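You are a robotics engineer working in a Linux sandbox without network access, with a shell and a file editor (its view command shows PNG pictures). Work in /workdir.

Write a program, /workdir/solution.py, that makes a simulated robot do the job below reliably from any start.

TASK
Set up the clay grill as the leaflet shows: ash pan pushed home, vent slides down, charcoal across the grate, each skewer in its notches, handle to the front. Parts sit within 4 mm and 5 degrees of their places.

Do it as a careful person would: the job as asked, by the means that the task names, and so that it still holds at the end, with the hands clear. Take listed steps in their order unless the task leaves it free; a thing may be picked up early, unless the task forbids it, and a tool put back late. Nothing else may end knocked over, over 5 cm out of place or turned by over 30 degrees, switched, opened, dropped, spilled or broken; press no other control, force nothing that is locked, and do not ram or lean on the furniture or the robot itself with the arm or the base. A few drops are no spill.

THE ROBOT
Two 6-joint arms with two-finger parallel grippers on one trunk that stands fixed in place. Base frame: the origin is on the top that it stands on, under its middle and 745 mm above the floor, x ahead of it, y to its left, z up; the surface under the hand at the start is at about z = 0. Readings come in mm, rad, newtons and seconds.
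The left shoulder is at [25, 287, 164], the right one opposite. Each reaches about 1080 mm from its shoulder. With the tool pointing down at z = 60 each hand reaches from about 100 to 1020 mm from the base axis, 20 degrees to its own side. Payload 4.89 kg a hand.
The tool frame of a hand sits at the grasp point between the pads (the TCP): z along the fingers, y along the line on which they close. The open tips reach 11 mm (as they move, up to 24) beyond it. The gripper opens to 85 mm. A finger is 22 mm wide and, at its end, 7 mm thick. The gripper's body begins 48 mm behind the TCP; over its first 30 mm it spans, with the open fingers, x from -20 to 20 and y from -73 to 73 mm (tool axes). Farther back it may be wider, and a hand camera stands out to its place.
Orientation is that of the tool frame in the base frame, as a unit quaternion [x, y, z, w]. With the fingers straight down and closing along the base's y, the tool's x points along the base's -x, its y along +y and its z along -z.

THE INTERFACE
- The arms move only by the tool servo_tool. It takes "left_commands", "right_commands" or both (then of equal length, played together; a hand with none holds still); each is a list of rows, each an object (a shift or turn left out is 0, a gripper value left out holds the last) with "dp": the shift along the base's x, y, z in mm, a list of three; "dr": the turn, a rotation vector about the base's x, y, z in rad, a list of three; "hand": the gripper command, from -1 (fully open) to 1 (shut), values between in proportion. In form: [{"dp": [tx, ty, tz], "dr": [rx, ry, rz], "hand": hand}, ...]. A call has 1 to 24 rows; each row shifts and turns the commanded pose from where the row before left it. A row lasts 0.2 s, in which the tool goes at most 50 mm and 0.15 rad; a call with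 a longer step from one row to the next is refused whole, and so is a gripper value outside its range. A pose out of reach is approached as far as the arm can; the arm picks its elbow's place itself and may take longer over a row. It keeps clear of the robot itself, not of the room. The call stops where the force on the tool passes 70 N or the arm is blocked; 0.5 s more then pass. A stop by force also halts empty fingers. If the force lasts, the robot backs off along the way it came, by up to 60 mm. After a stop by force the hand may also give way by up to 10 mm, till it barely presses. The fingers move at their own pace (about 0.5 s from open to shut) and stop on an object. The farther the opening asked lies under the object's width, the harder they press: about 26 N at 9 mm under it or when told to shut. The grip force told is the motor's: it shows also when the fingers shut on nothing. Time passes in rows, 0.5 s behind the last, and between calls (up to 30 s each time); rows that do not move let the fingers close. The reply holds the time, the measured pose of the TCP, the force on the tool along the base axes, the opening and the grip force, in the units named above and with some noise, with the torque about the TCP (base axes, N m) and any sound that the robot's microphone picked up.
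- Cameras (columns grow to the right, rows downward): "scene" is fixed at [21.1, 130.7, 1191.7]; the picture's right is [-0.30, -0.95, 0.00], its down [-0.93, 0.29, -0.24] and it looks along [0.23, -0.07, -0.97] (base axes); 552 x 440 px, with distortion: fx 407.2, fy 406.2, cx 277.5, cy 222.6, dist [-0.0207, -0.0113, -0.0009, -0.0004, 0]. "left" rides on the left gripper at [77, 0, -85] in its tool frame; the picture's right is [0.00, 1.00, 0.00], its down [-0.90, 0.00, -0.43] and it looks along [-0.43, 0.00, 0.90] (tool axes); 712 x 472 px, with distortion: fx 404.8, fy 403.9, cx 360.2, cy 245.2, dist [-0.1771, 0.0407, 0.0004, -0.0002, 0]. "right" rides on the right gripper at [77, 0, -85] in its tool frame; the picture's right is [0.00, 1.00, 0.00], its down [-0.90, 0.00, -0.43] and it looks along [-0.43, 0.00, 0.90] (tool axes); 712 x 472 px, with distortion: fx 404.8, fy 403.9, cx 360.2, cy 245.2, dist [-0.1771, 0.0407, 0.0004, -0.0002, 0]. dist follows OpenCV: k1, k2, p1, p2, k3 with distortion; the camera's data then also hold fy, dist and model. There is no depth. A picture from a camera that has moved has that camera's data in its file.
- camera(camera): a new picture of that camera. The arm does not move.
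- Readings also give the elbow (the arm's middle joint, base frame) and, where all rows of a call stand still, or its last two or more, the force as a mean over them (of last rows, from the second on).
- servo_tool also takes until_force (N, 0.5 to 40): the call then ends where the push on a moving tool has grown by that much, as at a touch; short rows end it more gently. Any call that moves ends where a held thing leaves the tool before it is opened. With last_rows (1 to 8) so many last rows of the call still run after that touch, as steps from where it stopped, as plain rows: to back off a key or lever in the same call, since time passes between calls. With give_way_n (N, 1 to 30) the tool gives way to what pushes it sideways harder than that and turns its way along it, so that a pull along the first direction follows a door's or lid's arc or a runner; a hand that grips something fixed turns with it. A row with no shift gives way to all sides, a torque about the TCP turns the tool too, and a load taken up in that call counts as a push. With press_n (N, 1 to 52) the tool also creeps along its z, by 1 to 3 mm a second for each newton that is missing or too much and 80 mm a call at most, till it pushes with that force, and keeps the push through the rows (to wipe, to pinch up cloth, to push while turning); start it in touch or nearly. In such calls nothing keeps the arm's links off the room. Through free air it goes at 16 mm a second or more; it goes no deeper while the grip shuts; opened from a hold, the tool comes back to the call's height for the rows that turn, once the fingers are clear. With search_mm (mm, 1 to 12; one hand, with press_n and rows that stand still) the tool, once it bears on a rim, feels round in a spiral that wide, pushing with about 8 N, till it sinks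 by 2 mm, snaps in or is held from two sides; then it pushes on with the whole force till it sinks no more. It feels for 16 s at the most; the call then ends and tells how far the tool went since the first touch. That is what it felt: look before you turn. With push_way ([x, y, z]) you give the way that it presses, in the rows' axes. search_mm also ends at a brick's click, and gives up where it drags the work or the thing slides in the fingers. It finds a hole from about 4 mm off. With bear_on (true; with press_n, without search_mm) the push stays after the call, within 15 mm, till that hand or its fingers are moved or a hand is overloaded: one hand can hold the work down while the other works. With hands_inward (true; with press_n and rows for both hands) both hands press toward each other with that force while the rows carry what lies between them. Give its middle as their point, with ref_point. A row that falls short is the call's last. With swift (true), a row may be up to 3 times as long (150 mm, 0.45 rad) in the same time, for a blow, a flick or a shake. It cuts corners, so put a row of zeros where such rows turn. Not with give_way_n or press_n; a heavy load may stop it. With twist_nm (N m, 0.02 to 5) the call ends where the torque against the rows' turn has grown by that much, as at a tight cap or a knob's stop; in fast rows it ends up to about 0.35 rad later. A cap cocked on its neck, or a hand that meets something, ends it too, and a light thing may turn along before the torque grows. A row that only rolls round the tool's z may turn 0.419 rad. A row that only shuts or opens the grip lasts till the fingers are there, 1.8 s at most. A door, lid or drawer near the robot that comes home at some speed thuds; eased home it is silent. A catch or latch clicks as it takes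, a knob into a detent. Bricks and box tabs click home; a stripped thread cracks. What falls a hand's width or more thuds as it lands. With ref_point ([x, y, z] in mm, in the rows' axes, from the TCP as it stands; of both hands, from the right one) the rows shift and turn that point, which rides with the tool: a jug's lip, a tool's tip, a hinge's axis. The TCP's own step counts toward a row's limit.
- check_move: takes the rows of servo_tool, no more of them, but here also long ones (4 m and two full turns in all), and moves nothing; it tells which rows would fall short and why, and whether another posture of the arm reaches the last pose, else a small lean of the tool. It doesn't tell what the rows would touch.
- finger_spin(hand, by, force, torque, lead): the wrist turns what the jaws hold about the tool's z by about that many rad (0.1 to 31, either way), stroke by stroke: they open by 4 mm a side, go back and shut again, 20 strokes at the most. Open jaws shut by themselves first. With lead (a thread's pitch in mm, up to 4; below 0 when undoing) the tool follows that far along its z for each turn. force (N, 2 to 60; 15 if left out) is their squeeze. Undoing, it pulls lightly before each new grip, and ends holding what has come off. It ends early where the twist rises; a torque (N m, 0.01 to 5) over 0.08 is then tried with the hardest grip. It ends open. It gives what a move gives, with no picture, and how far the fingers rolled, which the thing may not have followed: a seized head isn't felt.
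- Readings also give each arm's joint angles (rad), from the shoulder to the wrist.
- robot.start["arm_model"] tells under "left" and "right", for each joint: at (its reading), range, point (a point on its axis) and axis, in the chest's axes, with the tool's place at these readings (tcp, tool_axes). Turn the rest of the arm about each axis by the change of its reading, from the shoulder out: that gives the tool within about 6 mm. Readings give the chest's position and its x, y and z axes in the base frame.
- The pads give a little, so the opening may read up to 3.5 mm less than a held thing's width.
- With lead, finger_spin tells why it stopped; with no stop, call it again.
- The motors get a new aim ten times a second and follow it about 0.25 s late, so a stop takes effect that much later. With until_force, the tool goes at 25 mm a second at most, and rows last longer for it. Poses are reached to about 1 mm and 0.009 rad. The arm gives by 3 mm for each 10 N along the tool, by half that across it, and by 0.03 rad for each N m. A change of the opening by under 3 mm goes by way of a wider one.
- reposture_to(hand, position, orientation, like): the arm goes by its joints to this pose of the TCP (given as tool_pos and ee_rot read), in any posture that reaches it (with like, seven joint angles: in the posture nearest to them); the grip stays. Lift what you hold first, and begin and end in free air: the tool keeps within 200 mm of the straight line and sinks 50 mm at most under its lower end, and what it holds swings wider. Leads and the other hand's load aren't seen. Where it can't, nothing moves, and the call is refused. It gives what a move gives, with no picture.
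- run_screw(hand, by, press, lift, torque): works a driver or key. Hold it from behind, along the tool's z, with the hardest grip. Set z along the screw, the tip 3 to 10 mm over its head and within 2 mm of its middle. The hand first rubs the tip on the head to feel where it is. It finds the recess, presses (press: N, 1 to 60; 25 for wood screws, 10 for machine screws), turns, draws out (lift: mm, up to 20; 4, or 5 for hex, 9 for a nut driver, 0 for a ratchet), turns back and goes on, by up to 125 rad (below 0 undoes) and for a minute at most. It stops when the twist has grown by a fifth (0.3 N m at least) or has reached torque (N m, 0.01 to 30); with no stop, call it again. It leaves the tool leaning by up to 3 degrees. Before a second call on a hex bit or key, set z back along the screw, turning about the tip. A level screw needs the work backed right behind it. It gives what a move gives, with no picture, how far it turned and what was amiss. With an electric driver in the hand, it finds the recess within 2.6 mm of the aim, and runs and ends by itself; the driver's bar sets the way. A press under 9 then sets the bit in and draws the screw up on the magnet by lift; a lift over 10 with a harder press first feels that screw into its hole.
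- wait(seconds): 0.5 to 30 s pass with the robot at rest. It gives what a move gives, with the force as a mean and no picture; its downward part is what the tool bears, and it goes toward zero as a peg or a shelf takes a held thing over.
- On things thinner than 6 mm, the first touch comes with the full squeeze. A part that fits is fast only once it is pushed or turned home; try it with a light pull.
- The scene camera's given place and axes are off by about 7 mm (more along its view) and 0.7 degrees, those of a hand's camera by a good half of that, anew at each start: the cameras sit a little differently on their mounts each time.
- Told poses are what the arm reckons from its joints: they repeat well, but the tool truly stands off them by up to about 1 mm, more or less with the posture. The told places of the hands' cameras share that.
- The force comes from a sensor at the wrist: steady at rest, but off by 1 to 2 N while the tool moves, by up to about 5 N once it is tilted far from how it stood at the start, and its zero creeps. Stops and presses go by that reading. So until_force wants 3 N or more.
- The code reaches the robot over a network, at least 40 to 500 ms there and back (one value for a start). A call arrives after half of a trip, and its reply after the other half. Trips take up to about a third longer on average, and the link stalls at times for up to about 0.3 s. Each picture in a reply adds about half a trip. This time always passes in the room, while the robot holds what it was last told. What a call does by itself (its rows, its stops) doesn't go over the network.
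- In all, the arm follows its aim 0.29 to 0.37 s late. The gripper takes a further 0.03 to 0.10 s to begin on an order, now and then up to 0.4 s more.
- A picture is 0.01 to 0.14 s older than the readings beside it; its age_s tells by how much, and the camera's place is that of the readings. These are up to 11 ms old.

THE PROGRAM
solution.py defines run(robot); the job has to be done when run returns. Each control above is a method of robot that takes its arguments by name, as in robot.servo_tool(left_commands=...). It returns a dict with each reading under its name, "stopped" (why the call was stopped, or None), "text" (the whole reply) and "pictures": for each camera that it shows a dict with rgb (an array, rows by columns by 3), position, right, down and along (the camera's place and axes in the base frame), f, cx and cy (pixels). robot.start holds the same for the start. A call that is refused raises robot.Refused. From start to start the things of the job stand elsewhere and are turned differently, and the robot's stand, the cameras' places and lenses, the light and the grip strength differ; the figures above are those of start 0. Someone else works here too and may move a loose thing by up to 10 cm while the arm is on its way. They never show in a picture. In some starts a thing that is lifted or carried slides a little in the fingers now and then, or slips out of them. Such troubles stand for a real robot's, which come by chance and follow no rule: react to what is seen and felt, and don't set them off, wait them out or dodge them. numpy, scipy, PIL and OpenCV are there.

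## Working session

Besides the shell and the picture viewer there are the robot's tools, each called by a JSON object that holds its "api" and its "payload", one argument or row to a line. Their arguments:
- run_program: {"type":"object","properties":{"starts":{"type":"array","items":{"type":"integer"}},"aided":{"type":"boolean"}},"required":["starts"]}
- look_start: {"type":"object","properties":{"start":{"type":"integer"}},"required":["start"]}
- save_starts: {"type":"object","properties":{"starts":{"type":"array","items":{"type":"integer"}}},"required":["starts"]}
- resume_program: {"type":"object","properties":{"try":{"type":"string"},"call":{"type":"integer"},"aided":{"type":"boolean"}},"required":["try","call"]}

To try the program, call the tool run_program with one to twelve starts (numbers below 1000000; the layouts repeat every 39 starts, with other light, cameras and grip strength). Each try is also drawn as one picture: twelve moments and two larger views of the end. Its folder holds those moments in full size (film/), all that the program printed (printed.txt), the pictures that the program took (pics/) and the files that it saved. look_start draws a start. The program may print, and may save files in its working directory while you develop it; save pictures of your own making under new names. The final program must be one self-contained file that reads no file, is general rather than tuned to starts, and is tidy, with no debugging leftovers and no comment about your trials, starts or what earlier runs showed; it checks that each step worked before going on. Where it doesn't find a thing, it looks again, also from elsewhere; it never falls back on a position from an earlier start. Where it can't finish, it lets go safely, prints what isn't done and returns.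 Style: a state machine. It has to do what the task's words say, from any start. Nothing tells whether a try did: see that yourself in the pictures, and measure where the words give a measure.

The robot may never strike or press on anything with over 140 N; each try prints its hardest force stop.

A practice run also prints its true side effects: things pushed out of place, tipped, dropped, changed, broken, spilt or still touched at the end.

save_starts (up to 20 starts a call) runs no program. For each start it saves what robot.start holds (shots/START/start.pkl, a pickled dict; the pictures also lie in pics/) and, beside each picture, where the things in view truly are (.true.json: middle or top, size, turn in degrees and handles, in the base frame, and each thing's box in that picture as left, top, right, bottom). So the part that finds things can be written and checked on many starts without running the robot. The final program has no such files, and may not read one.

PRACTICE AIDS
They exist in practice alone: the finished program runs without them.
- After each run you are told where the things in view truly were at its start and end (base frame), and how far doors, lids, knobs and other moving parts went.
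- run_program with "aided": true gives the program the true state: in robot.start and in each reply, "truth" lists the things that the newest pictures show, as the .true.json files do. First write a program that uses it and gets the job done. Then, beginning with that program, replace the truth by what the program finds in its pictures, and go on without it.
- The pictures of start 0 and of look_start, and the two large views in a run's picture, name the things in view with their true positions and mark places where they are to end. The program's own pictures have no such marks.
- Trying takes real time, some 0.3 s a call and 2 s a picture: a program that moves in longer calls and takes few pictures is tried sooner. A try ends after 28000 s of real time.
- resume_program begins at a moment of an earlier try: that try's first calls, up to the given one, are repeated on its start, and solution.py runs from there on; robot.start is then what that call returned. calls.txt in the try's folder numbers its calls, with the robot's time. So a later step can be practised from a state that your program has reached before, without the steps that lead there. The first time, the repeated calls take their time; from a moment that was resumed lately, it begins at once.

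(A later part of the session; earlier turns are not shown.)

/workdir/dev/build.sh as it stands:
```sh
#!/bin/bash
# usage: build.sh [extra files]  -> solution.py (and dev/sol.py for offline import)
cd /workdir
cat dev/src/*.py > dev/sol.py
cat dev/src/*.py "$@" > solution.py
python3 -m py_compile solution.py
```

{"api": "run_program", "payload": {
  "starts": [150,151,152,153,154,155,156,157,158,159,160,161]
}}

```text
start 150: the program ran to its end; ended at 687 s after 382 calls; force stops 0; side effects: none; picture: runs/058_start150/film.png
truly, at the start (base frame, mm): clay grill middle [473.0, 38.0, 58.0], turned -88.0 degrees; ash pan middle [288.0, 24.0, 15.0], turned -14.0 degrees; fire grate middle [274.0, 318.0, 11.0], turned -105.0 degrees; charcoal log middle [274.0, -112.0, 18.0], turned -85.0 degrees; charcoal log middle [274.0, -210.0, 18.0], turned 154.0 degrees; charcoal log middle [298.0, -333.0, 18.0], turned 134.0 degrees; vent slide middle [363.0, -160.0, 22.0], turned -115.0 degrees; vent slide middle [551.0, -142.0, 22.0], turned -153.0 degrees; rim frame middle [440.0, 356.0, 13.0], turned -92.0 degrees; notched bar middle [551.0, 320.0, 8.0], turned -86.0 degrees; notched bar middle [654.0, -74.0, 8.0], turned 94.0 degrees; dumpling skewer middle [476.0, -313.0, 18.0], turned -83.0 degrees; leek skewer middle [483.0, -364.0, 16.0], turned -83.0 degrees; meatball skewer middle [470.0, -261.0, 18.0], turned -83.0 degrees; leaflet middle [694.0, 294.0, 133.0], turned -90.0 degrees; square dish middle [478.0, -313.0, 6.0], turned -83.0 degrees
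truly, at the end (base frame, mm): clay grill middle [473.0, 38.0, 58.0], turned -88.0 degrees; ash pan middle [448.0, 36.0, 41.0], turned -88.0 degrees; fire grate middle [474.0, 36.0, 69.0], turned -88.0 degrees; charcoal log middle [475.0, -30.0, 82.0], turned -88.0 degrees; charcoal log middle [471.0, 103.0, 82.0], turned 91.0 degrees; charcoal log middle [474.0, 36.0, 82.0], turned 92.0 degrees; vent slide middle [477.0, -103.0, 52.0], turned -88.0 degrees; vent slide middle [470.0, 178.0, 52.0], turned 92.0 degrees; rim frame middle [474.0, 37.0, 116.0], turned -89.0 degrees; notched bar middle [419.0, 36.0, 127.0], turned -88.0 degrees; notched bar middle [529.0, 38.0, 127.0], turned 91.0 degrees; dumpling skewer middle [455.0, 102.0, 130.0], turned -88.0 degrees; leek skewer middle [456.0, 36.0, 130.0], turned -88.0 degrees; meatball skewer middle [458.0, -30.0, 130.0], turned -89.0 degrees
The grill is set up.

start 151: the program ran to its end; ended at 973 s after 524 calls; force stops 0; side effects: none; picture: runs/058_start151/film.png
truly, at the start (base frame, mm): clay grill middle [475.0, -260.0, 58.0], turned -92.0 degrees; ash pan middle [251.0, -240.0, 15.0], turned -67.0 degrees; fire grate middle [248.0, 34.0, 11.0], turned -70.0 degrees; charcoal log middle [216.0, -405.0, 18.0], turned -8.0 degrees; charcoal log middle [161.0, -550.0, 18.0], turned -171.0 degrees; charcoal log middle [153.0, -675.0, 18.0], turned 50.0 degrees; vent slide middle [382.0, -484.0, 22.0], turned -81.0 degrees; vent slide middle [453.0, -450.0, 22.0], turned -140.0 degrees; rim frame middle [439.0, 49.0, 13.0], turned -92.0 degrees; notched bar middle [541.0, 39.0, 8.0], turned -93.0 degrees; notched bar middle [586.0, -466.0, 8.0], turned 97.0 degrees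; dumpling skewer middle [424.0, -657.0, 18.0], turned -85.0 degrees; leek skewer middle [429.0, -709.0, 16.0], turned -85.0 degrees; meatball skewer middle [420.0, -606.0, 18.0], turned -85.0 degrees; leaflet middle [692.0, 8.0, 133.0], turned -92.0 degrees
truly, at the end (base frame, mm): clay grill middle [466.0, -258.0, 58.0], turned -88.0 degrees; ash pan middle [441.0, -260.0, 41.0], turned -88.0 degrees; fire grate middle [467.0, -258.0, 69.0], turned -88.0 degrees; charcoal log middle [469.0, -259.0, 82.0], turned -88.0 degrees; charcoal log middle [469.0, -323.0, 82.0], turned -89.0 degrees; charcoal log middle [465.0, -192.0, 82.0], turned -88.0 degrees; vent slide middle [462.0, -117.0, 52.0], turned 92.0 degrees; vent slide middle [471.0, -399.0, 52.0], turned -88.0 degrees; rim frame middle [466.0, -258.0, 116.0], turned -88.0 degrees; notched bar middle [411.0, -261.0, 127.0], turned -88.0 degrees; notched bar middle [521.0, -257.0, 127.0], turned 92.0 degrees; dumpling skewer middle [448.0, -194.0, 130.0], turned -88.0 degrees; leek skewer middle [450.0, -259.0, 130.0], turned -88.0 degrees; meatball skewer middle [452.0, -325.0, 130.0], turned -88.0 degrees
Setback: the ash pan is not where it was seen
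Setback: the log is no longer held as it was taken
Setback: the log is not where it was seen
Setback: the log stays 51 mm short of its place
The grill is set up.

start 152: the program ran to its end; ended at 548 s after 271 calls; force stops 0; side effects: none; picture: runs/058_start152/film.png
truly, at the start (base frame, mm): clay grill middle [450.0, 14.0, 58.0], turned -92.0 degrees; ash pan middle [252.0, 64.0, 15.0], turned -82.0 degrees; fire grate middle [184.0, 288.0, 11.0], turned -96.0 degrees; charcoal log middle [157.0, -147.0, 18.0], turned 98.0 degrees; charcoal log middle [285.0, -104.0, 18.0], turned -97.0 degrees; vent slide middle [275.0, -181.0, 22.0], turned -58.0 degrees; vent slide middle [436.0, -167.0, 22.0], turned 115.0 degrees; rim frame middle [445.0, 300.0, 13.0], turned -94.0 degrees; notched bar middle [557.0, 330.0, 8.0], turned -90.0 degrees; notched bar middle [564.0, -114.0, 8.0], turned -91.0 degrees; dumpling skewer middle [439.0, -304.0, 18.0], turned -90.0 degrees; leek skewer middle [394.0, -451.0, 11.0], turned 2.0 degrees; meatball skewer middle [438.0, -252.0, 18.0], turned -90.0 degrees; leaflet middle [675.0, 253.0, 133.0], turned -90.0 degrees; square dish middle [440.0, -304.0, 6.0], turned -90.0 degrees
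truly, at the end (base frame, mm): clay grill middle [450.0, 14.0, 58.0], turned -92.0 degrees; ash pan middle [425.0, 15.0, 41.0], turned -92.0 degrees; fire grate middle [450.0, 15.0, 69.0], turned -92.0 degrees; charcoal log middle [447.0, -51.0, 82.0], turned 88.0 degrees; charcoal log middle [452.0, 81.0, 82.0], turned -92.0 degrees; charcoal log middle [452.0, 15.0, 82.0], turned 88.0 degrees; vent slide middle [456.0, 155.0, 52.0], turned 88.0 degrees; vent slide middle [444.0, -127.0, 52.0], turned -92.0 degrees; rim frame middle [451.0, 15.0, 116.0], turned -92.0 degrees; notched bar middle [557.0, 330.0, 8.0], turned -90.0 degrees; notched bar middle [505.0, 12.0, 127.0], turned -92.0 degrees; dumpling skewer middle [439.0, -304.0, 18.0], turned -90.0 degrees; leek skewer middle [394.0, -451.0, 11.0], turned 2.0 degrees; meatball skewer middle [438.0, -252.0, 18.0], turned -90.0 degrees
There is no way to bring the front bar to its place.
Not done: front bar, dumpling skewer, leek skewer, meatball skewer

start 153: the program ran to its end; ended at 894 s after 419 calls; force stops 0; side effects: none; picture: runs/058_start153/film.png
truly, at the start (base frame, mm): clay grill middle [489.0, 32.0, 58.0], turned -93.0 degrees; ash pan middle [290.0, 103.0, 15.0], turned 136.0 degrees; fire grate middle [241.0, 353.0, 11.0], turned -80.0 degrees; charcoal log middle [574.0, -166.0, 18.0], turned 88.0 degrees; charcoal log middle [308.0, -83.0, 18.0], turned 8.0 degrees; charcoal log middle [271.0, -312.0, 18.0], turned -33.0 degrees; vent slide middle [289.0, -178.0, 22.0], turned -88.0 degrees; vent slide middle [387.0, -166.0, 22.0], turned 109.0 degrees; rim frame middle [419.0, 365.0, 13.0], turned -98.0 degrees; notched bar middle [548.0, 372.0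, 8.0], turned -94.0 degrees; notched bar middle [718.0, -108.0, 8.0], turned -110.0 degrees; dumpling skewer middle [485.0, -353.0, 18.0], turned -99.0 degrees; leek skewer middle [476.0, -404.0, 16.0], turned -99.0 degrees; meatball skewer middle [493.0, -302.0, 18.0], turned -99.0 degrees; leaflet middle [679.0, 290.0, 133.0], turned -89.0 degrees; square dish middle [486.0, -353.0, 6.0], turned -99.0 degrees
truly, at the end (base frame, mm): clay grill middle [489.0, 31.0, 58.0], turned -93.0 degrees; ash pan middle [464.0, 33.0, 41.0], turned -93.0 degrees; fire grate middle [488.0, 32.0, 69.0], turned -93.0 degrees; charcoal log middle [486.0, -34.0, 82.0], turned 87.0 degrees; charcoal log middle [493.0, 98.0, 82.0], turned 88.0 degrees; charcoal log middle [489.0, 32.0, 82.0], turned 88.0 degrees; vent slide middle [483.0, -109.0, 52.0], turned -93.0 degrees; vent slide middle [496.0, 172.0, 52.0], turned 87.0 degrees; rim frame middle [490.0, 31.0, 116.0], turned -93.0 degrees; notched bar middle [435.0, 33.0, 127.0], turned -92.0 degrees; notched bar middle [546.0, 28.0, 127.0], turned -93.0 degrees; dumpling skewer middle [477.0, 97.0, 130.0], turned -92.0 degrees; leek skewer middle [471.0, 32.0, 130.0], turned -92.0 degrees; meatball skewer middle [469.0, -34.0, 130.0], turned -93.0 degrees
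Setback: the right hand stopped on its way: stopped in row 1 (right hand): the held thing left the tool; the commanded pose is now the measured one
The grill is set up.

start 154: the program ran to its end; ended at 906 s after 456 calls; force stops 0; side effects: none; picture: runs/058_start154/film.png
truly, at the start (base frame, mm): clay grill middle [450.0, 19.0, 58.0], turned -88.0 degrees; ash pan middle [239.0, 123.0, 15.0], turned 170.0 degrees; fire grate middle [209.0, 335.0, 11.0], turned 94.0 degrees; charcoal log middle [296.0, -43.0, 18.0], turned 146.0 degrees; charcoal log middle [114.0, -262.0, 18.0], turned 88.0 degrees; charcoal log middle [131.0, -126.0, 18.0], turned 173.0 degrees; vent slide middle [280.0, -172.0, 22.0], turned -71.0 degrees; vent slide middle [473.0, -165.0, 22.0], turned 104.0 degrees; rim frame middle [449.0, 323.0, 13.0], turned -91.0 degrees; notched bar middle [552.0, 325.0, 8.0], turned -93.0 degrees; notched bar middle [647.0, -135.0, 8.0], turned 98.0 degrees; dumpling skewer middle [386.0, -315.0, 18.0], turned -102.0 degrees; leek skewer middle [373.0, -422.0, 12.0], turned 109.0 degrees; meatball skewer middle [397.0, -264.0, 18.0], turned -102.0 degrees; square dish middle [387.0, -315.0, 6.0], turned -102.0 degrees; leaflet middle [687.0, 303.0, 133.0], turned -92.0 degrees
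truly, at the end (base frame, mm): clay grill middle [450.0, 19.0, 58.0], turned -88.0 degrees; ash pan middle [424.0, 19.0, 41.0], turned -88.0 degrees; fire grate middle [451.0, 19.0, 69.0], turned -88.0 degrees; charcoal log middle [452.0, -46.0, 82.0], turned 92.0 degrees; charcoal log middle [449.0, 20.0, 82.0], turned 92.0 degrees; charcoal log middle [448.0, 86.0, 82.0], turned -88.0 degrees; vent slide middle [444.0, 160.0, 52.0], turned 92.0 degrees; vent slide middle [455.0, -121.0, 52.0], turned -88.0 degrees; rim frame middle [449.0, 19.0, 116.0], turned -87.0 degrees; notched bar middle [395.0, 16.0, 127.0], turned -87.0 degrees; notched bar middle [505.0, 21.0, 127.0], turned 92.0 degrees; dumpling skewer middle [430.0, 84.0, 130.0], turned -88.0 degrees; leek skewer middle [431.0, 18.0, 130.0], turned -88.0 degrees; meatball skewer middle [435.0, -48.0, 130.0], turned -88.0 degrees
Setback: the log is not where it was seen
Setback: the right hand stopped on its way: stopped in row 2 (right hand): the held thing left the tool; the commanded pose is now the measured one
The grill is set up.

start 155: the program ran to its end; ended at 813 s after 420 calls; force stops 0; side effects: none; picture: runs/058_start155/film.png
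truly, at the start (base frame, mm): clay grill middle [470.0, -285.0, 58.0], turned 90.0 degrees; ash pan middle [266.0, -208.0, 15.0], turned -62.0 degrees; fire grate middle [188.0, 46.0, 11.0], turned -64.0 degrees; charcoal log middle [200.0, -682.0, 18.0], turned 64.0 degrees; charcoal log middle [292.0, -595.0, 18.0], turned -91.0 degrees; charcoal log middle [255.0, -497.0, 18.0], turned 21.0 degrees; vent slide middle [315.0, -383.0, 22.0], turned -104.0 degrees; vent slide middle [432.0, -480.0, 22.0], turned 96.0 degrees; rim frame middle [416.0, 70.0, 13.0], turned -103.0 degrees; notched bar middle [546.0, -10.0, 8.0], turned -87.0 degrees; notched bar middle [611.0, -609.0, 8.0], turned 81.0 degrees; dumpling skewer middle [450.0, -604.0, 18.0], turned -88.0 degrees; leek skewer middle [425.0, -768.0, 11.0], turned -60.0 degrees; meatball skewer middle [448.0, -552.0, 18.0], turned -88.0 degrees; leaflet middle [690.0, 7.0, 133.0], turned -92.0 degrees
truly, at the end (base frame, mm): clay grill middle [470.0, -285.0, 58.0], turned 90.0 degrees; ash pan middle [495.0, -285.0, 41.0], turned 90.0 degrees; fire grate middle [470.0, -284.0, 69.0], turned -90.0 degrees; charcoal log middle [469.0, -219.0, 82.0], turned 90.0 degrees; charcoal log middle [470.0, -351.0, 82.0], turned -90.0 degrees; charcoal log middle [470.0, -285.0, 82.0], turned 90.0 degrees; vent slide middle [469.0, -426.0, 52.0], turned -90.0 degrees; rim frame middle [470.0, -285.0, 116.0], turned -90.0 degrees; notched bar middle [416.0, -286.0, 127.0], turned -90.0 degrees; notched bar middle [525.0, -285.0, 127.0], turned 90.0 degrees; dumpling skewer middle [487.0, -351.0, 130.0], turned 90.0 degrees; leek skewer middle [486.0, -286.0, 130.0], turned 90.0 degrees; meatball skewer middle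 [487.0, -220.0, 130.0], turned 90.0 degrees; pine panel middle [406.0, 450.0, 78.0], turned -90.0 degrees; maple panel middle [355.0, 450.0, 78.0], turned -90.0 degrees; pine panel middle [450.0, 450.0, 78.0], turned -90.0 degrees
The grill is set up.

start 156: the program ran to its end; ended at 865 s after 442 calls; force stops 0; side effects: none; picture: runs/058_start156/film.png
truly, at the start (base frame, mm): clay grill middle [445.0, -33.0, 58.0], turned 81.0 degrees; ash pan middle [262.0, -55.0, 15.0], turned -90.0 degrees; fire grate middle [204.0, 316.0, 11.0], turned -94.0 degrees; charcoal log middle [112.0, 114.0, 18.0], turned -3.0 degrees; charcoal log middle [104.0, -136.0, 18.0], turned -131.0 degrees; charcoal log middle [195.0, -212.0, 18.0], turned -174.0 degrees; vent slide middle [335.0, -239.0, 22.0], turned -97.0 degrees; vent slide middle [434.0, -221.0, 22.0], turned 110.0 degrees; rim frame middle [372.0, 269.0, 13.0], turned 92.0 degrees; notched bar middle [518.0, 331.0, 8.0], turned -91.0 degrees; notched bar middle [615.0, -309.0, 8.0], turned -108.0 degrees; dumpling skewer middle [318.0, -376.0, 18.0], turned -86.0 degrees; leek skewer middle [341.0, -484.0, 12.0], turned -119.0 degrees; meatball skewer middle [315.0, -324.0, 18.0], turned -86.0 degrees; leaflet middle [649.0, 230.0, 133.0], turned -90.0 degrees; square dish middle [319.0, -376.0, 6.0], turned -86.0 degrees
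truly, at the end (base frame, mm): clay grill middle [445.0, -32.0, 58.0], turned 82.0 degrees; ash pan middle [470.0, -36.0, 41.0], turned 82.0 degrees; fire grate middle [445.0, -34.0, 69.0], turned 82.0 degrees; charcoal log middle [455.0, 32.0, 82.0], turned 82.0 degrees; charcoal log middle [434.0, -101.0, 82.0], turned -98.0 degrees; charcoal log middle [445.0, -35.0, 82.0], turned -98.0 degrees; vent slide middle [424.0, -172.0, 52.0], turned -98.0 degrees; vent slide middle [466.0, 107.0, 52.0], turned 82.0 degrees; rim frame middle [444.0, -32.0, 116.0], turned 81.0 degrees; notched bar middle [499.0, -41.0, 127.0], turned -99.0 degrees; notched bar middle [390.0, -25.0, 127.0], turned -99.0 degrees; dumpling skewer middle [451.0, -101.0, 130.0], turned 81.0 degrees; leek skewer middle [460.0, -37.0, 130.0], turned 81.0 degrees; meatball skewer middle [469.0, 29.0, 130.0], turned 81.0 degrees; pine panel middle [401.0, 700.0, 78.0], turned -90.0 degrees; pine panel middle [357.0, 700.0, 78.0], turned -90.0 degrees
Setback: the log is not where it was seen
The grill is set up.

start 157: the program ran to its end; ended at 887 s after 424 calls; force stops 0; side effects: none; picture: runs/058_start157/film.png
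truly, at the start (base frame, mm): clay grill middle [467.0, 40.0, 58.0], turned -95.0 degrees; ash pan middle [300.0, 62.0, 15.0], turned -89.0 degrees; fire grate middle [272.0, 331.0, 11.0], turned -109.0 degrees; charcoal log middle [242.0, -293.0, 18.0], turned 156.0 degrees; charcoal log middle [179.0, 118.0, 18.0], turned -170.0 degrees; charcoal log middle [256.0, -444.0, 18.0], turned 36.0 degrees; vent slide middle [372.0, -150.0, 22.0], turned -76.0 degrees; vent slide middle [505.0, -157.0, 22.0], turned 116.0 degrees; rim frame middle [449.0, 367.0, 13.0], turned 91.0 degrees; notched bar middle [566.0, 341.0, 8.0], turned -91.0 degrees; notched bar middle [672.0, -141.0, 8.0], turned 136.0 degrees; dumpling skewer middle [444.0, -303.0, 18.0], turned -95.0 degrees; leek skewer middle [439.0, -354.0, 16.0], turned -95.0 degrees; meatball skewer middle [449.0, -251.0, 18.0], turned -95.0 degrees; leaflet middle [690.0, 276.0, 133.0], turned -89.0 degrees; square dish middle [446.0, -303.0, 6.0], turned -95.0 degrees
truly, at the end (base frame, mm): clay grill middle [467.0, 40.0, 58.0], turned -95.0 degrees; ash pan middle [442.0, 43.0, 41.0], turned -95.0 degrees; fire grate middle [467.0, 40.0, 69.0], turned -95.0 degrees; charcoal log middle [463.0, -25.0, 82.0], turned -96.0 degrees; charcoal log middle [474.0, 106.0, 82.0], turned -95.0 degrees; charcoal log middle [468.0, 39.0, 82.0], turned 85.0 degrees; vent slide middle [456.0, -100.0, 52.0], turned -95.0 degrees; vent slide middle [480.0, 180.0, 52.0], turned 85.0 degrees; rim frame middle [468.0, 40.0, 116.0], turned 85.0 degrees; notched bar middle [523.0, 35.0, 127.0], turned -95.0 degrees; notched bar middle [414.0, 44.0, 127.0], turned 85.0 degrees; dumpling skewer middle [458.0, 106.0, 130.0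], turned -95.0 degrees; leek skewer middle [450.0, 41.0, 130.0], turned -95.0 degrees; meatball skewer middle [446.0, -25.0, 130.0], turned -95.0 degrees
Setback: the grill is not where it was seen
Setback: the vent slide is not where it was seen
The grill is set up.

start 158: the program ran to its end; ended at 728 s after 412 calls; force stops 0; side effects: none; picture: runs/058_start158/film.png
truly, at the start (base frame, mm): clay grill middle [466.0, 23.0, 58.0], turned -97.0 degrees; ash pan middle [278.0, 35.0, 15.0], turned -93.0 degrees; fire grate middle [253.0, 283.0, 11.0], turned -118.0 degrees; charcoal log middle [241.0, -413.0, 18.0], turned -29.0 degrees; charcoal log middle [230.0, -139.0, 18.0], turned -177.0 degrees; charcoal log middle [148.0, -118.0, 18.0], turned -38.0 degrees; vent slide middle [343.0, -201.0, 22.0], turned -104.0 degrees; vent slide middle [446.0, -148.0, 22.0], turned 88.0 degrees; rim frame middle [437.0, 353.0, 13.0], turned -89.0 degrees; notched bar middle [561.0, 310.0, 8.0], turned -91.0 degrees; notched bar middle [645.0, -186.0, 8.0], turned -175.0 degrees; dumpling skewer middle [461.0, -337.0, 18.0], turned -102.0 degrees; leek skewer middle [463.0, -445.0, 12.0], turned 129.0 degrees; meatball skewer middle [472.0, -286.0, 18.0], turned -102.0 degrees; square dish middle [462.0, -337.0, 6.0], turned -102.0 degrees
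truly, at the end (base frame, mm): clay grill middle [466.0, 23.0, 58.0], turned -97.0 degrees; ash pan middle [441.0, 25.0, 41.0], turned -97.0 degrees; fire grate middle [466.0, 22.0, 69.0], turned -97.0 degrees; charcoal log middle [463.0, 22.0, 82.0], turned 83.0 degrees; charcoal log middle [475.0, 88.0, 82.0], turned -97.0 degrees; charcoal log middle [457.0, -43.0, 82.0], turned -97.0 degrees; vent slide middle [483.0, 163.0, 52.0], turned 83.0 degrees; vent slide middle [449.0, -117.0, 52.0], turned -97.0 degrees; rim frame middle [467.0, 22.0, 116.0], turned -97.0 degrees; notched bar middle [522.0, 16.0, 127.0], turned -97.0 degrees; notched bar middle [412.0, 29.0, 127.0], turned -97.0 degrees; dumpling skewer middle [459.0, 90.0, 130.0], turned -97.0 degrees; leek skewer middle [448.0, 24.0, 130.0], turned -97.0 degrees; meatball skewer middle [442.0, -41.0, 130.0], turned -97.0 degrees
Setback: the right hand stopped on its way: stopped in row 6 (right hand): the held thing left the tool; the commanded pose is now the measured one
The grill is set up.

start 159: the program ran to its end; ended at 763 s after 399 calls; force stops 0; side effects: none; picture: runs/058_start159/film.png
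truly, at the start (base frame, mm): clay grill middle [445.0, -158.0, 58.0], turned -87.0 degrees; ash pan middle [236.0, -131.0, 15.0], turned 17.0 degrees; fire grate middle [179.0, 98.0, 11.0], turned -111.0 degrees; charcoal log middle [264.0, -442.0, 18.0], turned 14.0 degrees; charcoal log middle [217.0, -331.0, 18.0], turned -41.0 degrees; charcoal log middle [179.0, -551.0, 18.0], turned -178.0 degrees; vent slide middle [315.0, -283.0, 22.0], turned -85.0 degrees; vent slide middle [485.0, -360.0, 22.0], turned 108.0 degrees; rim frame middle [368.0, 167.0, 13.0], turned -87.0 degrees; notched bar middle [522.0, 151.0, 8.0], turned -88.0 degrees; notched bar middle [670.0, -415.0, 8.0], turned -128.0 degrees; dumpling skewer middle [428.0, -547.0, 18.0], turned -72.0 degrees; leek skewer middle [444.0, -596.0, 16.0], turned -72.0 degrees; meatball skewer middle [412.0, -497.0, 18.0], turned -72.0 degrees; leaflet middle [691.0, 53.0, 133.0], turned -88.0 degrees
truly, at the end (base frame, mm): clay grill middle [445.0, -158.0, 58.0], turned -87.0 degrees; ash pan middle [420.0, -158.0, 41.0], turned -87.0 degrees; fire grate middle [446.0, -158.0, 69.0], turned -87.0 degrees; charcoal log middle [449.0, -223.0, 82.0], turned -89.0 degrees; charcoal log middle [442.0, -92.0, 82.0], turned -87.0 degrees; charcoal log middle [447.0, -158.0, 82.0], turned -87.0 degrees; vent slide middle [452.0, -298.0, 52.0], turned -87.0 degrees; vent slide middle [440.0, -17.0, 52.0], turned 93.0 degrees; rim frame middle [446.0, -158.0, 116.0], turned -87.0 degrees; notched bar middle [392.0, -160.0, 127.0], turned -87.0 degrees; notched bar middle [500.0, -155.0, 127.0], turned -88.0 degrees; dumpling skewer middle [426.0, -92.0, 130.0], turned -88.0 degrees; leek skewer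 middle [428.0, -158.0, 130.0], turned -88.0 degrees; meatball skewer middle [431.0, -225.0, 130.0], turned -87.0 degrees; pine panel middle [406.0, 550.0, 78.0], turned -90.0 degrees; maple panel middle [355.0, 550.0, 78.0], turned -90.0 degrees
Setback: the ash pan is not where it was seen
The grill is set up.

start 160: the program ran to its end; ended at 689 s after 386 calls; force stops 0; side effects: none; picture: runs/058_start160/film.png
truly, at the start (base frame, mm): clay grill middle [460.0, 30.0, 58.0], turned -87.0 degrees; ash pan middle [275.0, 77.0, 15.0], turned -80.0 degrees; fire grate middle [213.0, 316.0, 11.0], turned -118.0 degrees; charcoal log middle [122.0, -106.0, 18.0], turned 65.0 degrees; charcoal log middle [297.0, -88.0, 18.0], turned -84.0 degrees; charcoal log middle [207.0, -254.0, 18.0], turned 72.0 degrees; vent slide middle [317.0, -193.0, 22.0], turned -95.0 degrees; vent slide middle [470.0, -188.0, 22.0], turned 113.0 degrees; rim frame middle [458.0, 378.0, 13.0], turned -90.0 degrees; notched bar middle [557.0, 330.0, 8.0], turned -90.0 degrees; notched bar middle [606.0, -159.0, 8.0], turned -68.0 degrees; dumpling skewer middle [413.0, -349.0, 18.0], turned -72.0 degrees; leek skewer middle [429.0, -398.0, 16.0], turned -72.0 degrees; meatball skewer middle [397.0, -299.0, 18.0], turned -72.0 degrees; leaflet middle [683.0, 242.0, 133.0], turned -92.0 degrees; square dish middle [415.0, -348.0, 6.0], turned -72.0 degrees
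truly, at the end (base frame, mm): clay grill middle [461.0, 30.0, 58.0], turned -87.0 degrees; ash pan middle [435.0, 28.0, 41.0], turned -87.0 degrees; fire grate middle [460.0, 30.0, 69.0], turned -87.0 degrees; charcoal log middle [464.0, -35.0, 82.0], turned 93.0 degrees; charcoal log middle [458.0, 97.0, 82.0], turned -88.0 degrees; charcoal log middle [461.0, 30.0, 82.0], turned 93.0 degrees; vent slide middle [468.0, -111.0, 52.0], turned -87.0 degrees; vent slide middle [454.0, 171.0, 52.0], turned 93.0 degrees; rim frame middle [460.0, 29.0, 116.0], turned -87.0 degrees; notched bar middle [515.0, 32.0, 127.0], turned -87.0 degrees; notched bar middle [406.0, 27.0, 127.0], turned -87.0 degrees; dumpling skewer middle [442.0, 94.0, 130.0], turned -87.0 degrees; leek skewer middle [444.0, 28.0, 130.0], turned -87.0 degrees; meatball skewer middle [448.0, -37.0, 130.0], turned -87.0 degrees
The grill is set up.

start 161: the program ran to its end; ended at 1030 s after 464 calls; force stops 0; side effects: none; picture: runs/058_start161/film.png
truly, at the start (base frame, mm): clay grill middle [477.0, 42.0, 58.0], turned -90.0 degrees; ash pan middle [303.0, 18.0, 15.0], turned -176.0 degrees; fire grate middle [283.0, 392.0, 11.0], turned 102.0 degrees; charcoal log middle [283.0, -177.0, 18.0], turned 39.0 degrees; charcoal log middle [195.0, -290.0, 18.0], turned 112.0 degrees; charcoal log middle [277.0, -405.0, 18.0], turned 79.0 degrees; vent slide middle [387.0, -151.0, 22.0], turned -122.0 degrees; vent slide middle [550.0, -133.0, 22.0], turned 179.0 degrees; rim frame middle [444.0, 331.0, 13.0], turned -91.0 degrees; notched bar middle [557.0, 330.0, 8.0], turned -90.0 degrees; notched bar middle [610.0, -131.0, 8.0], turned -91.0 degrees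; dumpling skewer middle [443.0, -330.0, 18.0], turned -85.0 degrees; leek skewer middle [447.0, -382.0, 16.0], turned -85.0 degrees; meatball skewer middle [438.0, -278.0, 18.0], turned -85.0 degrees; leaflet middle [684.0, 258.0, 133.0], turned -93.0 degrees; square dish middle [444.0, -330.0, 6.0], turned -85.0 degrees
truly, at the end (base frame, mm): clay grill middle [477.0, 42.0, 58.0], turned -90.0 degrees; ash pan middle [452.0, 42.0, 41.0], turned -90.0 degrees; fire grate middle [477.0, 42.0, 69.0], turned 90.0 degrees; charcoal log middle [477.0, 108.0, 82.0], turned 90.0 degrees; charcoal log middle [478.0, 42.0, 82.0], turned 90.0 degrees; charcoal log middle [478.0, -24.0, 82.0], turned 90.0 degrees; vent slide middle [477.0, -99.0, 52.0], turned -90.0 degrees; rim frame middle [478.0, 42.0, 116.0], turned -90.0 degrees; notched bar middle [424.0, 42.0, 127.0], turned -90.0 degrees; notched bar middle [533.0, 41.0, 127.0], turned -90.0 degrees; dumpling skewer middle [464.0, 108.0, 130.0], turned -90.0 degrees; leek skewer middle [461.0, 41.0, 130.0], turned -90.0 degrees; meatball skewer middle [462.0, -24.0, 130.0], turned -90.0 degrees
Setback: the vent slide stays 16 mm short of its place
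Setback: the vent slide is not where it was seen
The grill is set up.
```

```bash
cd /workdir && ls runs/058_start152 runs/058_start152/pics | head -90; cat runs/058_start152/printed.txt; tail -12 runs/058_start152/calls.txt | cut -c1-200
```

```text
runs/058_start152:
calls.txt
film
film.png
pics
printed.txt
solution.py

runs/058_start152/pics:
000_left.json
000_left.png
000_right.json
000_right.png
000_scene.json
000_scene.png
005_left.json
005_left.png
008_left.json
008_left.png
010_left.json
010_left.png
013_left.json
013_left.png
017_right.json
017_right.png
019_right.json
019_right.png
022_right.json
022_right.png
024_right.json
024_right.png
027_right.json
027_right.png
029_right.json
029_right.png
032_right.json
032_right.png
039_left.json
039_left.png
041_left.json
041_left.png
044_left.json
044_left.png
050_left.json
050_left.png
054_left.json
054_left.png
063_left.json
063_left.png
074_left.json
074_left.png
080_left.json
080_left.png
086_left.json
086_left.png
090_left.json
090_left.png
100_left.json
100_left.png
102_left.json
102_left.png
108_left.json
108_left.png
113_left.json
113_left.png
123_left.json
123_left.png
126_left.json
126_left.png
132_right.json
132_right.png
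135_right.json
135_right.png
143_right.json
143_right.png
152_right.json
152_right.png
155_right.json
155_right.png
161_left.json
161_left.png
164_left.json
164_left.png
172_left.json
172_left.png
180_left.json
180_left.png
183_left.json
183_left.png
186_left.json
There is no way to bring the front bar to its place.
Not done: front bar, dumpling skewer, leek skewer, meatball skewer
260 525.9 s camera
261 527.4 s servo_tool
262 529.5 s servo_tool
263 531.8 s servo_tool
264 533.0 s servo_tool
265 534.7 s servo_tool
266 535.9 s servo_tool
267 537.5 s servo_tool
268 537.7 s camera
269 540.1 s servo_tool
270 540.4 s camera
271 547.8 s servo_tool
```

View /workdir/runs/058_start152/film.png

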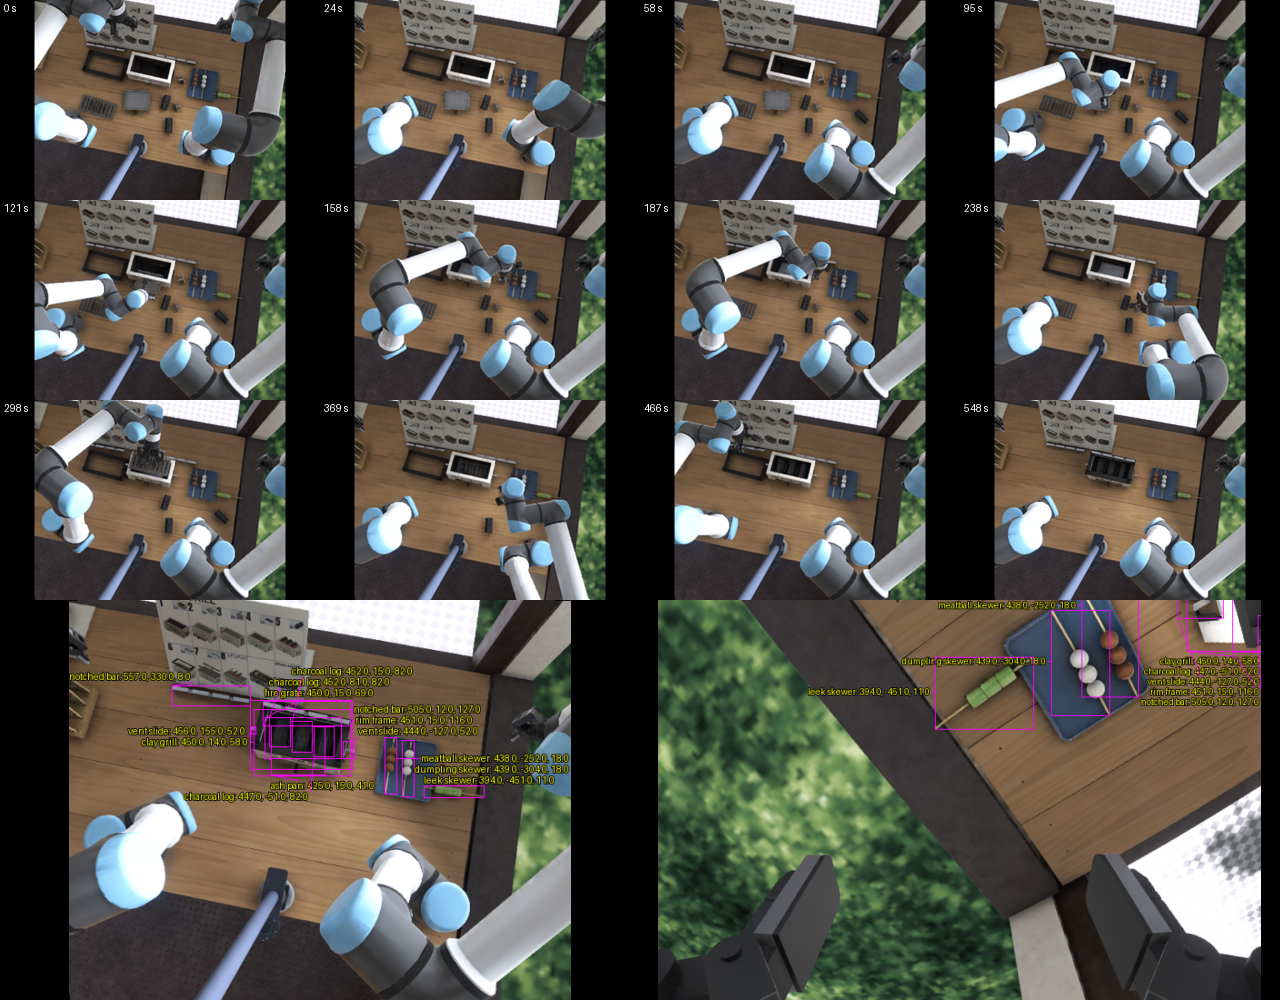

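```bash
cd /workdir && cp -r dev/src dev/src_058 && dev/build.sh dev/debug.py && grep -l . runs/*_start{35,74,113}/log.txt 2>/dev/null | while read f; do echo $f; grep -E "leaflet s=|PLAN notched" $f | cut -c1-220; done; cat dev/sim.py | head -60; sed -n 90,130p dev/debug.py
```

```text
runs/017_start35/log.txt
runs/018_start35/log.txt
[245 t=509] PLAN notched bar at [557.6 330.3   0. ] -> back bar left lean 0 x [-1.  0. -0.] open 30 cost 4.8 cpu 1.6
[255 t=526] PLAN notched bar at [557.2 329.9   0.6] -> back bar left lean 0 x [ 1. -0. -0.] open 30 cost 4.6 cpu 1.6
[278 t=564] PLAN notched bar at [ 564.5 -114.4    0. ] -> front bar right lean 12 x [ 1.  -0.   0.2] open 30 cost 6.0 cpu 1.0
runs/050_start113/log.txt
    fit v[1, 2, 3, 4, 5, 6, 7, 8, 9, 10, 11, 12] leaflet s=0.13 last=[0.09, 112.99] d=[-3.9 -2.2  0. ] r=[0.  0.  0.3] vs truth [-285.8  -59.3   -0.7] yaw -7.9 tilt 0.0/0
    fit v[42, 43] leaflet s=0.13 last=[0.15, 143.12] d=[-4.4 -3.   0. ] r=[ 0.   0.  -0.2] 
runs/051_start113/log.txt
    fit v[1, 2, 3, 4, 5, 6, 7, 8, 9, 10, 11, 12, 13, 14] leaflet s=0.60 last=[0.36, 116.48] d=[-1.5 -3.2  0. ] r=[0.  0.  1.1] vs truth [ 1.6 -0.2 -0.7] yaw -0.1 tilt 0.0/0
[259 t=512] PLAN notched bar at [ 563.9 -114.5    0. ] -> back bar right lean 12 x [ 1.  -0.   0.2] open 30 cost 5.5 cpu 2.6
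[283 t=556] PLAN notched bar at [557.3 331.    0. ] -> front bar left lean 12 x [-1.   0.   0.2] open 30 cost 5.9 cpu 1.6
"""planning-level simulation: python3 sim.py [-v] N.."""
import sol
from p1 import *
class Fake:
    class Refused(Exception): pass
    def __init__(s,start):
        s.start=start;s.K={h:Linkage(start,h) for h in('left','right')};s.rows=0
        s.P={h:Hand(s,h).pose for h in s.K};s.gap={h:85.0 for h in s.K};s.J={h:joint_angles(start,h) for h in s.K}
    def reply(s,stop=None):
        r={'stopped':stop,'text':''}
        for h in s.K:
            r[h+'_tool_pos']=s.P[h][:3,3];r[h+'_ee_rot']=Rotation.from_matrix(s.P[h][:3,:3]).as_quat();r[h+'_finger_gap']=s.gap[h]
            r[h+'_joint angles']=np.insert(s.J[h],2,0);r[h+'_wrist_force']=[0,0,0];r[h+'_grasp_force']=20
        return r
    def wait(s,**k): return s.reply()
    def check_move(s,**k): return s.reply()
    def servo_tool(s,left_commands=None,right_commands=None,**k):
        h='left' if left_commands else 'right'
        for row in left_commands or right_commands:
            s.rows+=1
            if 'hand' in row:
                g=42.5*(1-row['hand']);s.gap[h]=g if g>0.5 or not s.job.plan else s.job.plan.grip.width
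            if 'dp' in row:
                P=turn(row['dr'],1)@s.P[h];P[:3,3]=s.P[h][:3,3]+row['dp'];J=s.K[h].solve(P)
                if J is None or s.K[h].slack(J)<-0.05 or np.abs(J-s.J[h]).max()>0.9: return s.reply('fell short (sim)')
                s.P[h]=P;s.J[h]=J
        return s.reply()
def desc(p):
    z=p.grip.tool[:3,2]
    return f'{p.hand.name[0]}{round(math.degrees(math.acos(-z[2])))}/{p.cost:.0f}'
def simulate(n,out,edit=None):
    shop0=shop_for(n);r=Fake(shop0.robot.start);job=Job(r);r.job=job;shop=job.shop
    shop.things=shop0.things;shop.grill,shop.leaflet=shop0.grill,shop0.leaflet;shop.fence()
    if edit: edit(shop)
    sol.locate=sol.refit=sol.support=lambda *a:Support(1.0,100);sol.calibrate_by_grill=lambda *a:1.0
    Workshop.look=lambda s,h:type('V',(),dict(mount=h.mount))()
    sol.print=lambda *a:out.append('<'+' '.join(map(str,a))+'>')
    Job.recheck=lambda *a:None
    job.survey();job.calibrate();job.surveyed=True
    for s,k in job.missing().items():
        PARTS[s]-=k
        for g in [g for g in GOALS if g.shape is s][-k:]: shop.seated[g.name]=Placed(s,shop.grill.pose@g.place)
    if not hasattr(Job,'_choose'): Job._choose=Job.choose
    def choose(j):
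        r=Job._choose(j);p=j.plan
        if r==j.make_room: out.append(f'push{j.planner.push_needed()}')
        if r==j.approach: out.append(p.goal.name.split()[-1][:3]+':'+desc(p) if p.goal.name else f'[{p.thing.shape.name.split()[-1]} {desc(p)} ->{p.goal.place[:2,3].round()}]')
        return r
    Job.choose=choose
    job.survey=job.choose
    job.run();return job
if __name__=='__main__':
  P0=PARTS.copy()
  for n in map(int,sys.argv[1:]):
    out=[];t0=time.time();PARTS.clear();PARTS.update(P0);job=simulate(n,out)
    print(n,round(time.time()-t0),job.robot.rows,' '.join(out).replace('<The grill is set up.>','OK'),flush=True)
_lose=Job.lose
def _lose2(job,t): _D['lead']=(t.shape.name,t.pose.copy());_lose(job,t)
Job.lose=_lose2
def run(robot):
    _D['job']=Job(_Robot(robot));_D['job'].run();print('calls',_D['calls'],'pics',_D['n'],'time',_D['t'],'cpu',_time.process_time())
```

{"api": "run_program", "payload": {
  "starts": [152],
  "aided": true
}}

```text
start 152: the program ran to its end; ended at 531 s after 257 calls; force stops 0; side effects: none; picture: runs/059_start152/film.png
truly, at the start (base frame, mm): clay grill middle [450.0, 14.0, 58.0], turned -92.0 degrees; ash pan middle [252.0, 64.0, 15.0], turned -82.0 degrees; fire grate middle [184.0, 288.0, 11.0], turned -96.0 degrees; charcoal log middle [157.0, -147.0, 18.0], turned 98.0 degrees; charcoal log middle [285.0, -104.0, 18.0], turned -97.0 degrees; vent slide middle [275.0, -181.0, 22.0], turned -58.0 degrees; vent slide middle [436.0, -167.0, 22.0], turned 115.0 degrees; rim frame middle [445.0, 300.0, 13.0], turned -94.0 degrees; notched bar middle [557.0, 330.0, 8.0], turned -90.0 degrees; notched bar middle [564.0, -114.0, 8.0], turned -91.0 degrees; dumpling skewer middle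 [439.0, -304.0, 18.0], turned -90.0 degrees; leek skewer middle [394.0, -451.0, 11.0], turned 2.0 degrees; meatball skewer middle [438.0, -252.0, 18.0], turned -90.0 degrees; leaflet middle [675.0, 253.0, 133.0], turned -90.0 degrees; square dish middle [440.0, -304.0, 6.0], turned -90.0 degrees
truly, at the end (base frame, mm): clay grill middle [451.0, 14.0, 58.0], turned -92.0 degrees; ash pan middle [425.0, 15.0, 41.0], turned -92.0 degrees; fire grate middle [451.0, 14.0, 69.0], turned -92.0 degrees; charcoal log middle [448.0, -51.0, 82.0], turned 88.0 degrees; charcoal log middle [453.0, 80.0, 82.0], turned -92.0 degrees; charcoal log middle [451.0, 14.0, 82.0], turned 88.0 degrees; vent slide middle [456.0, 155.0, 52.0], turned 88.0 degrees; vent slide middle [446.0, -127.0, 52.0], turned -92.0 degrees; rim frame middle [452.0, 14.0, 116.0], turned -92.0 degrees; notched bar middle [557.0, 330.0, 8.0], turned -90.0 degrees; notched bar middle [507.0, 11.0, 127.0], turned -92.0 degrees; dumpling skewer middle [439.0, -304.0, 18.0], turned -90.0 degrees; leek skewer middle [394.0, -451.0, 11.0], turned 2.0 degrees; meatball skewer middle [438.0, -252.0, 18.0], turned -90.0 degrees
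There is no way to bring the front bar to its place.
Not done: front bar, dumpling skewer, leek skewer, meatball skewer
calls 257 pics 59 time 530.5 cpu 52.915039736
```

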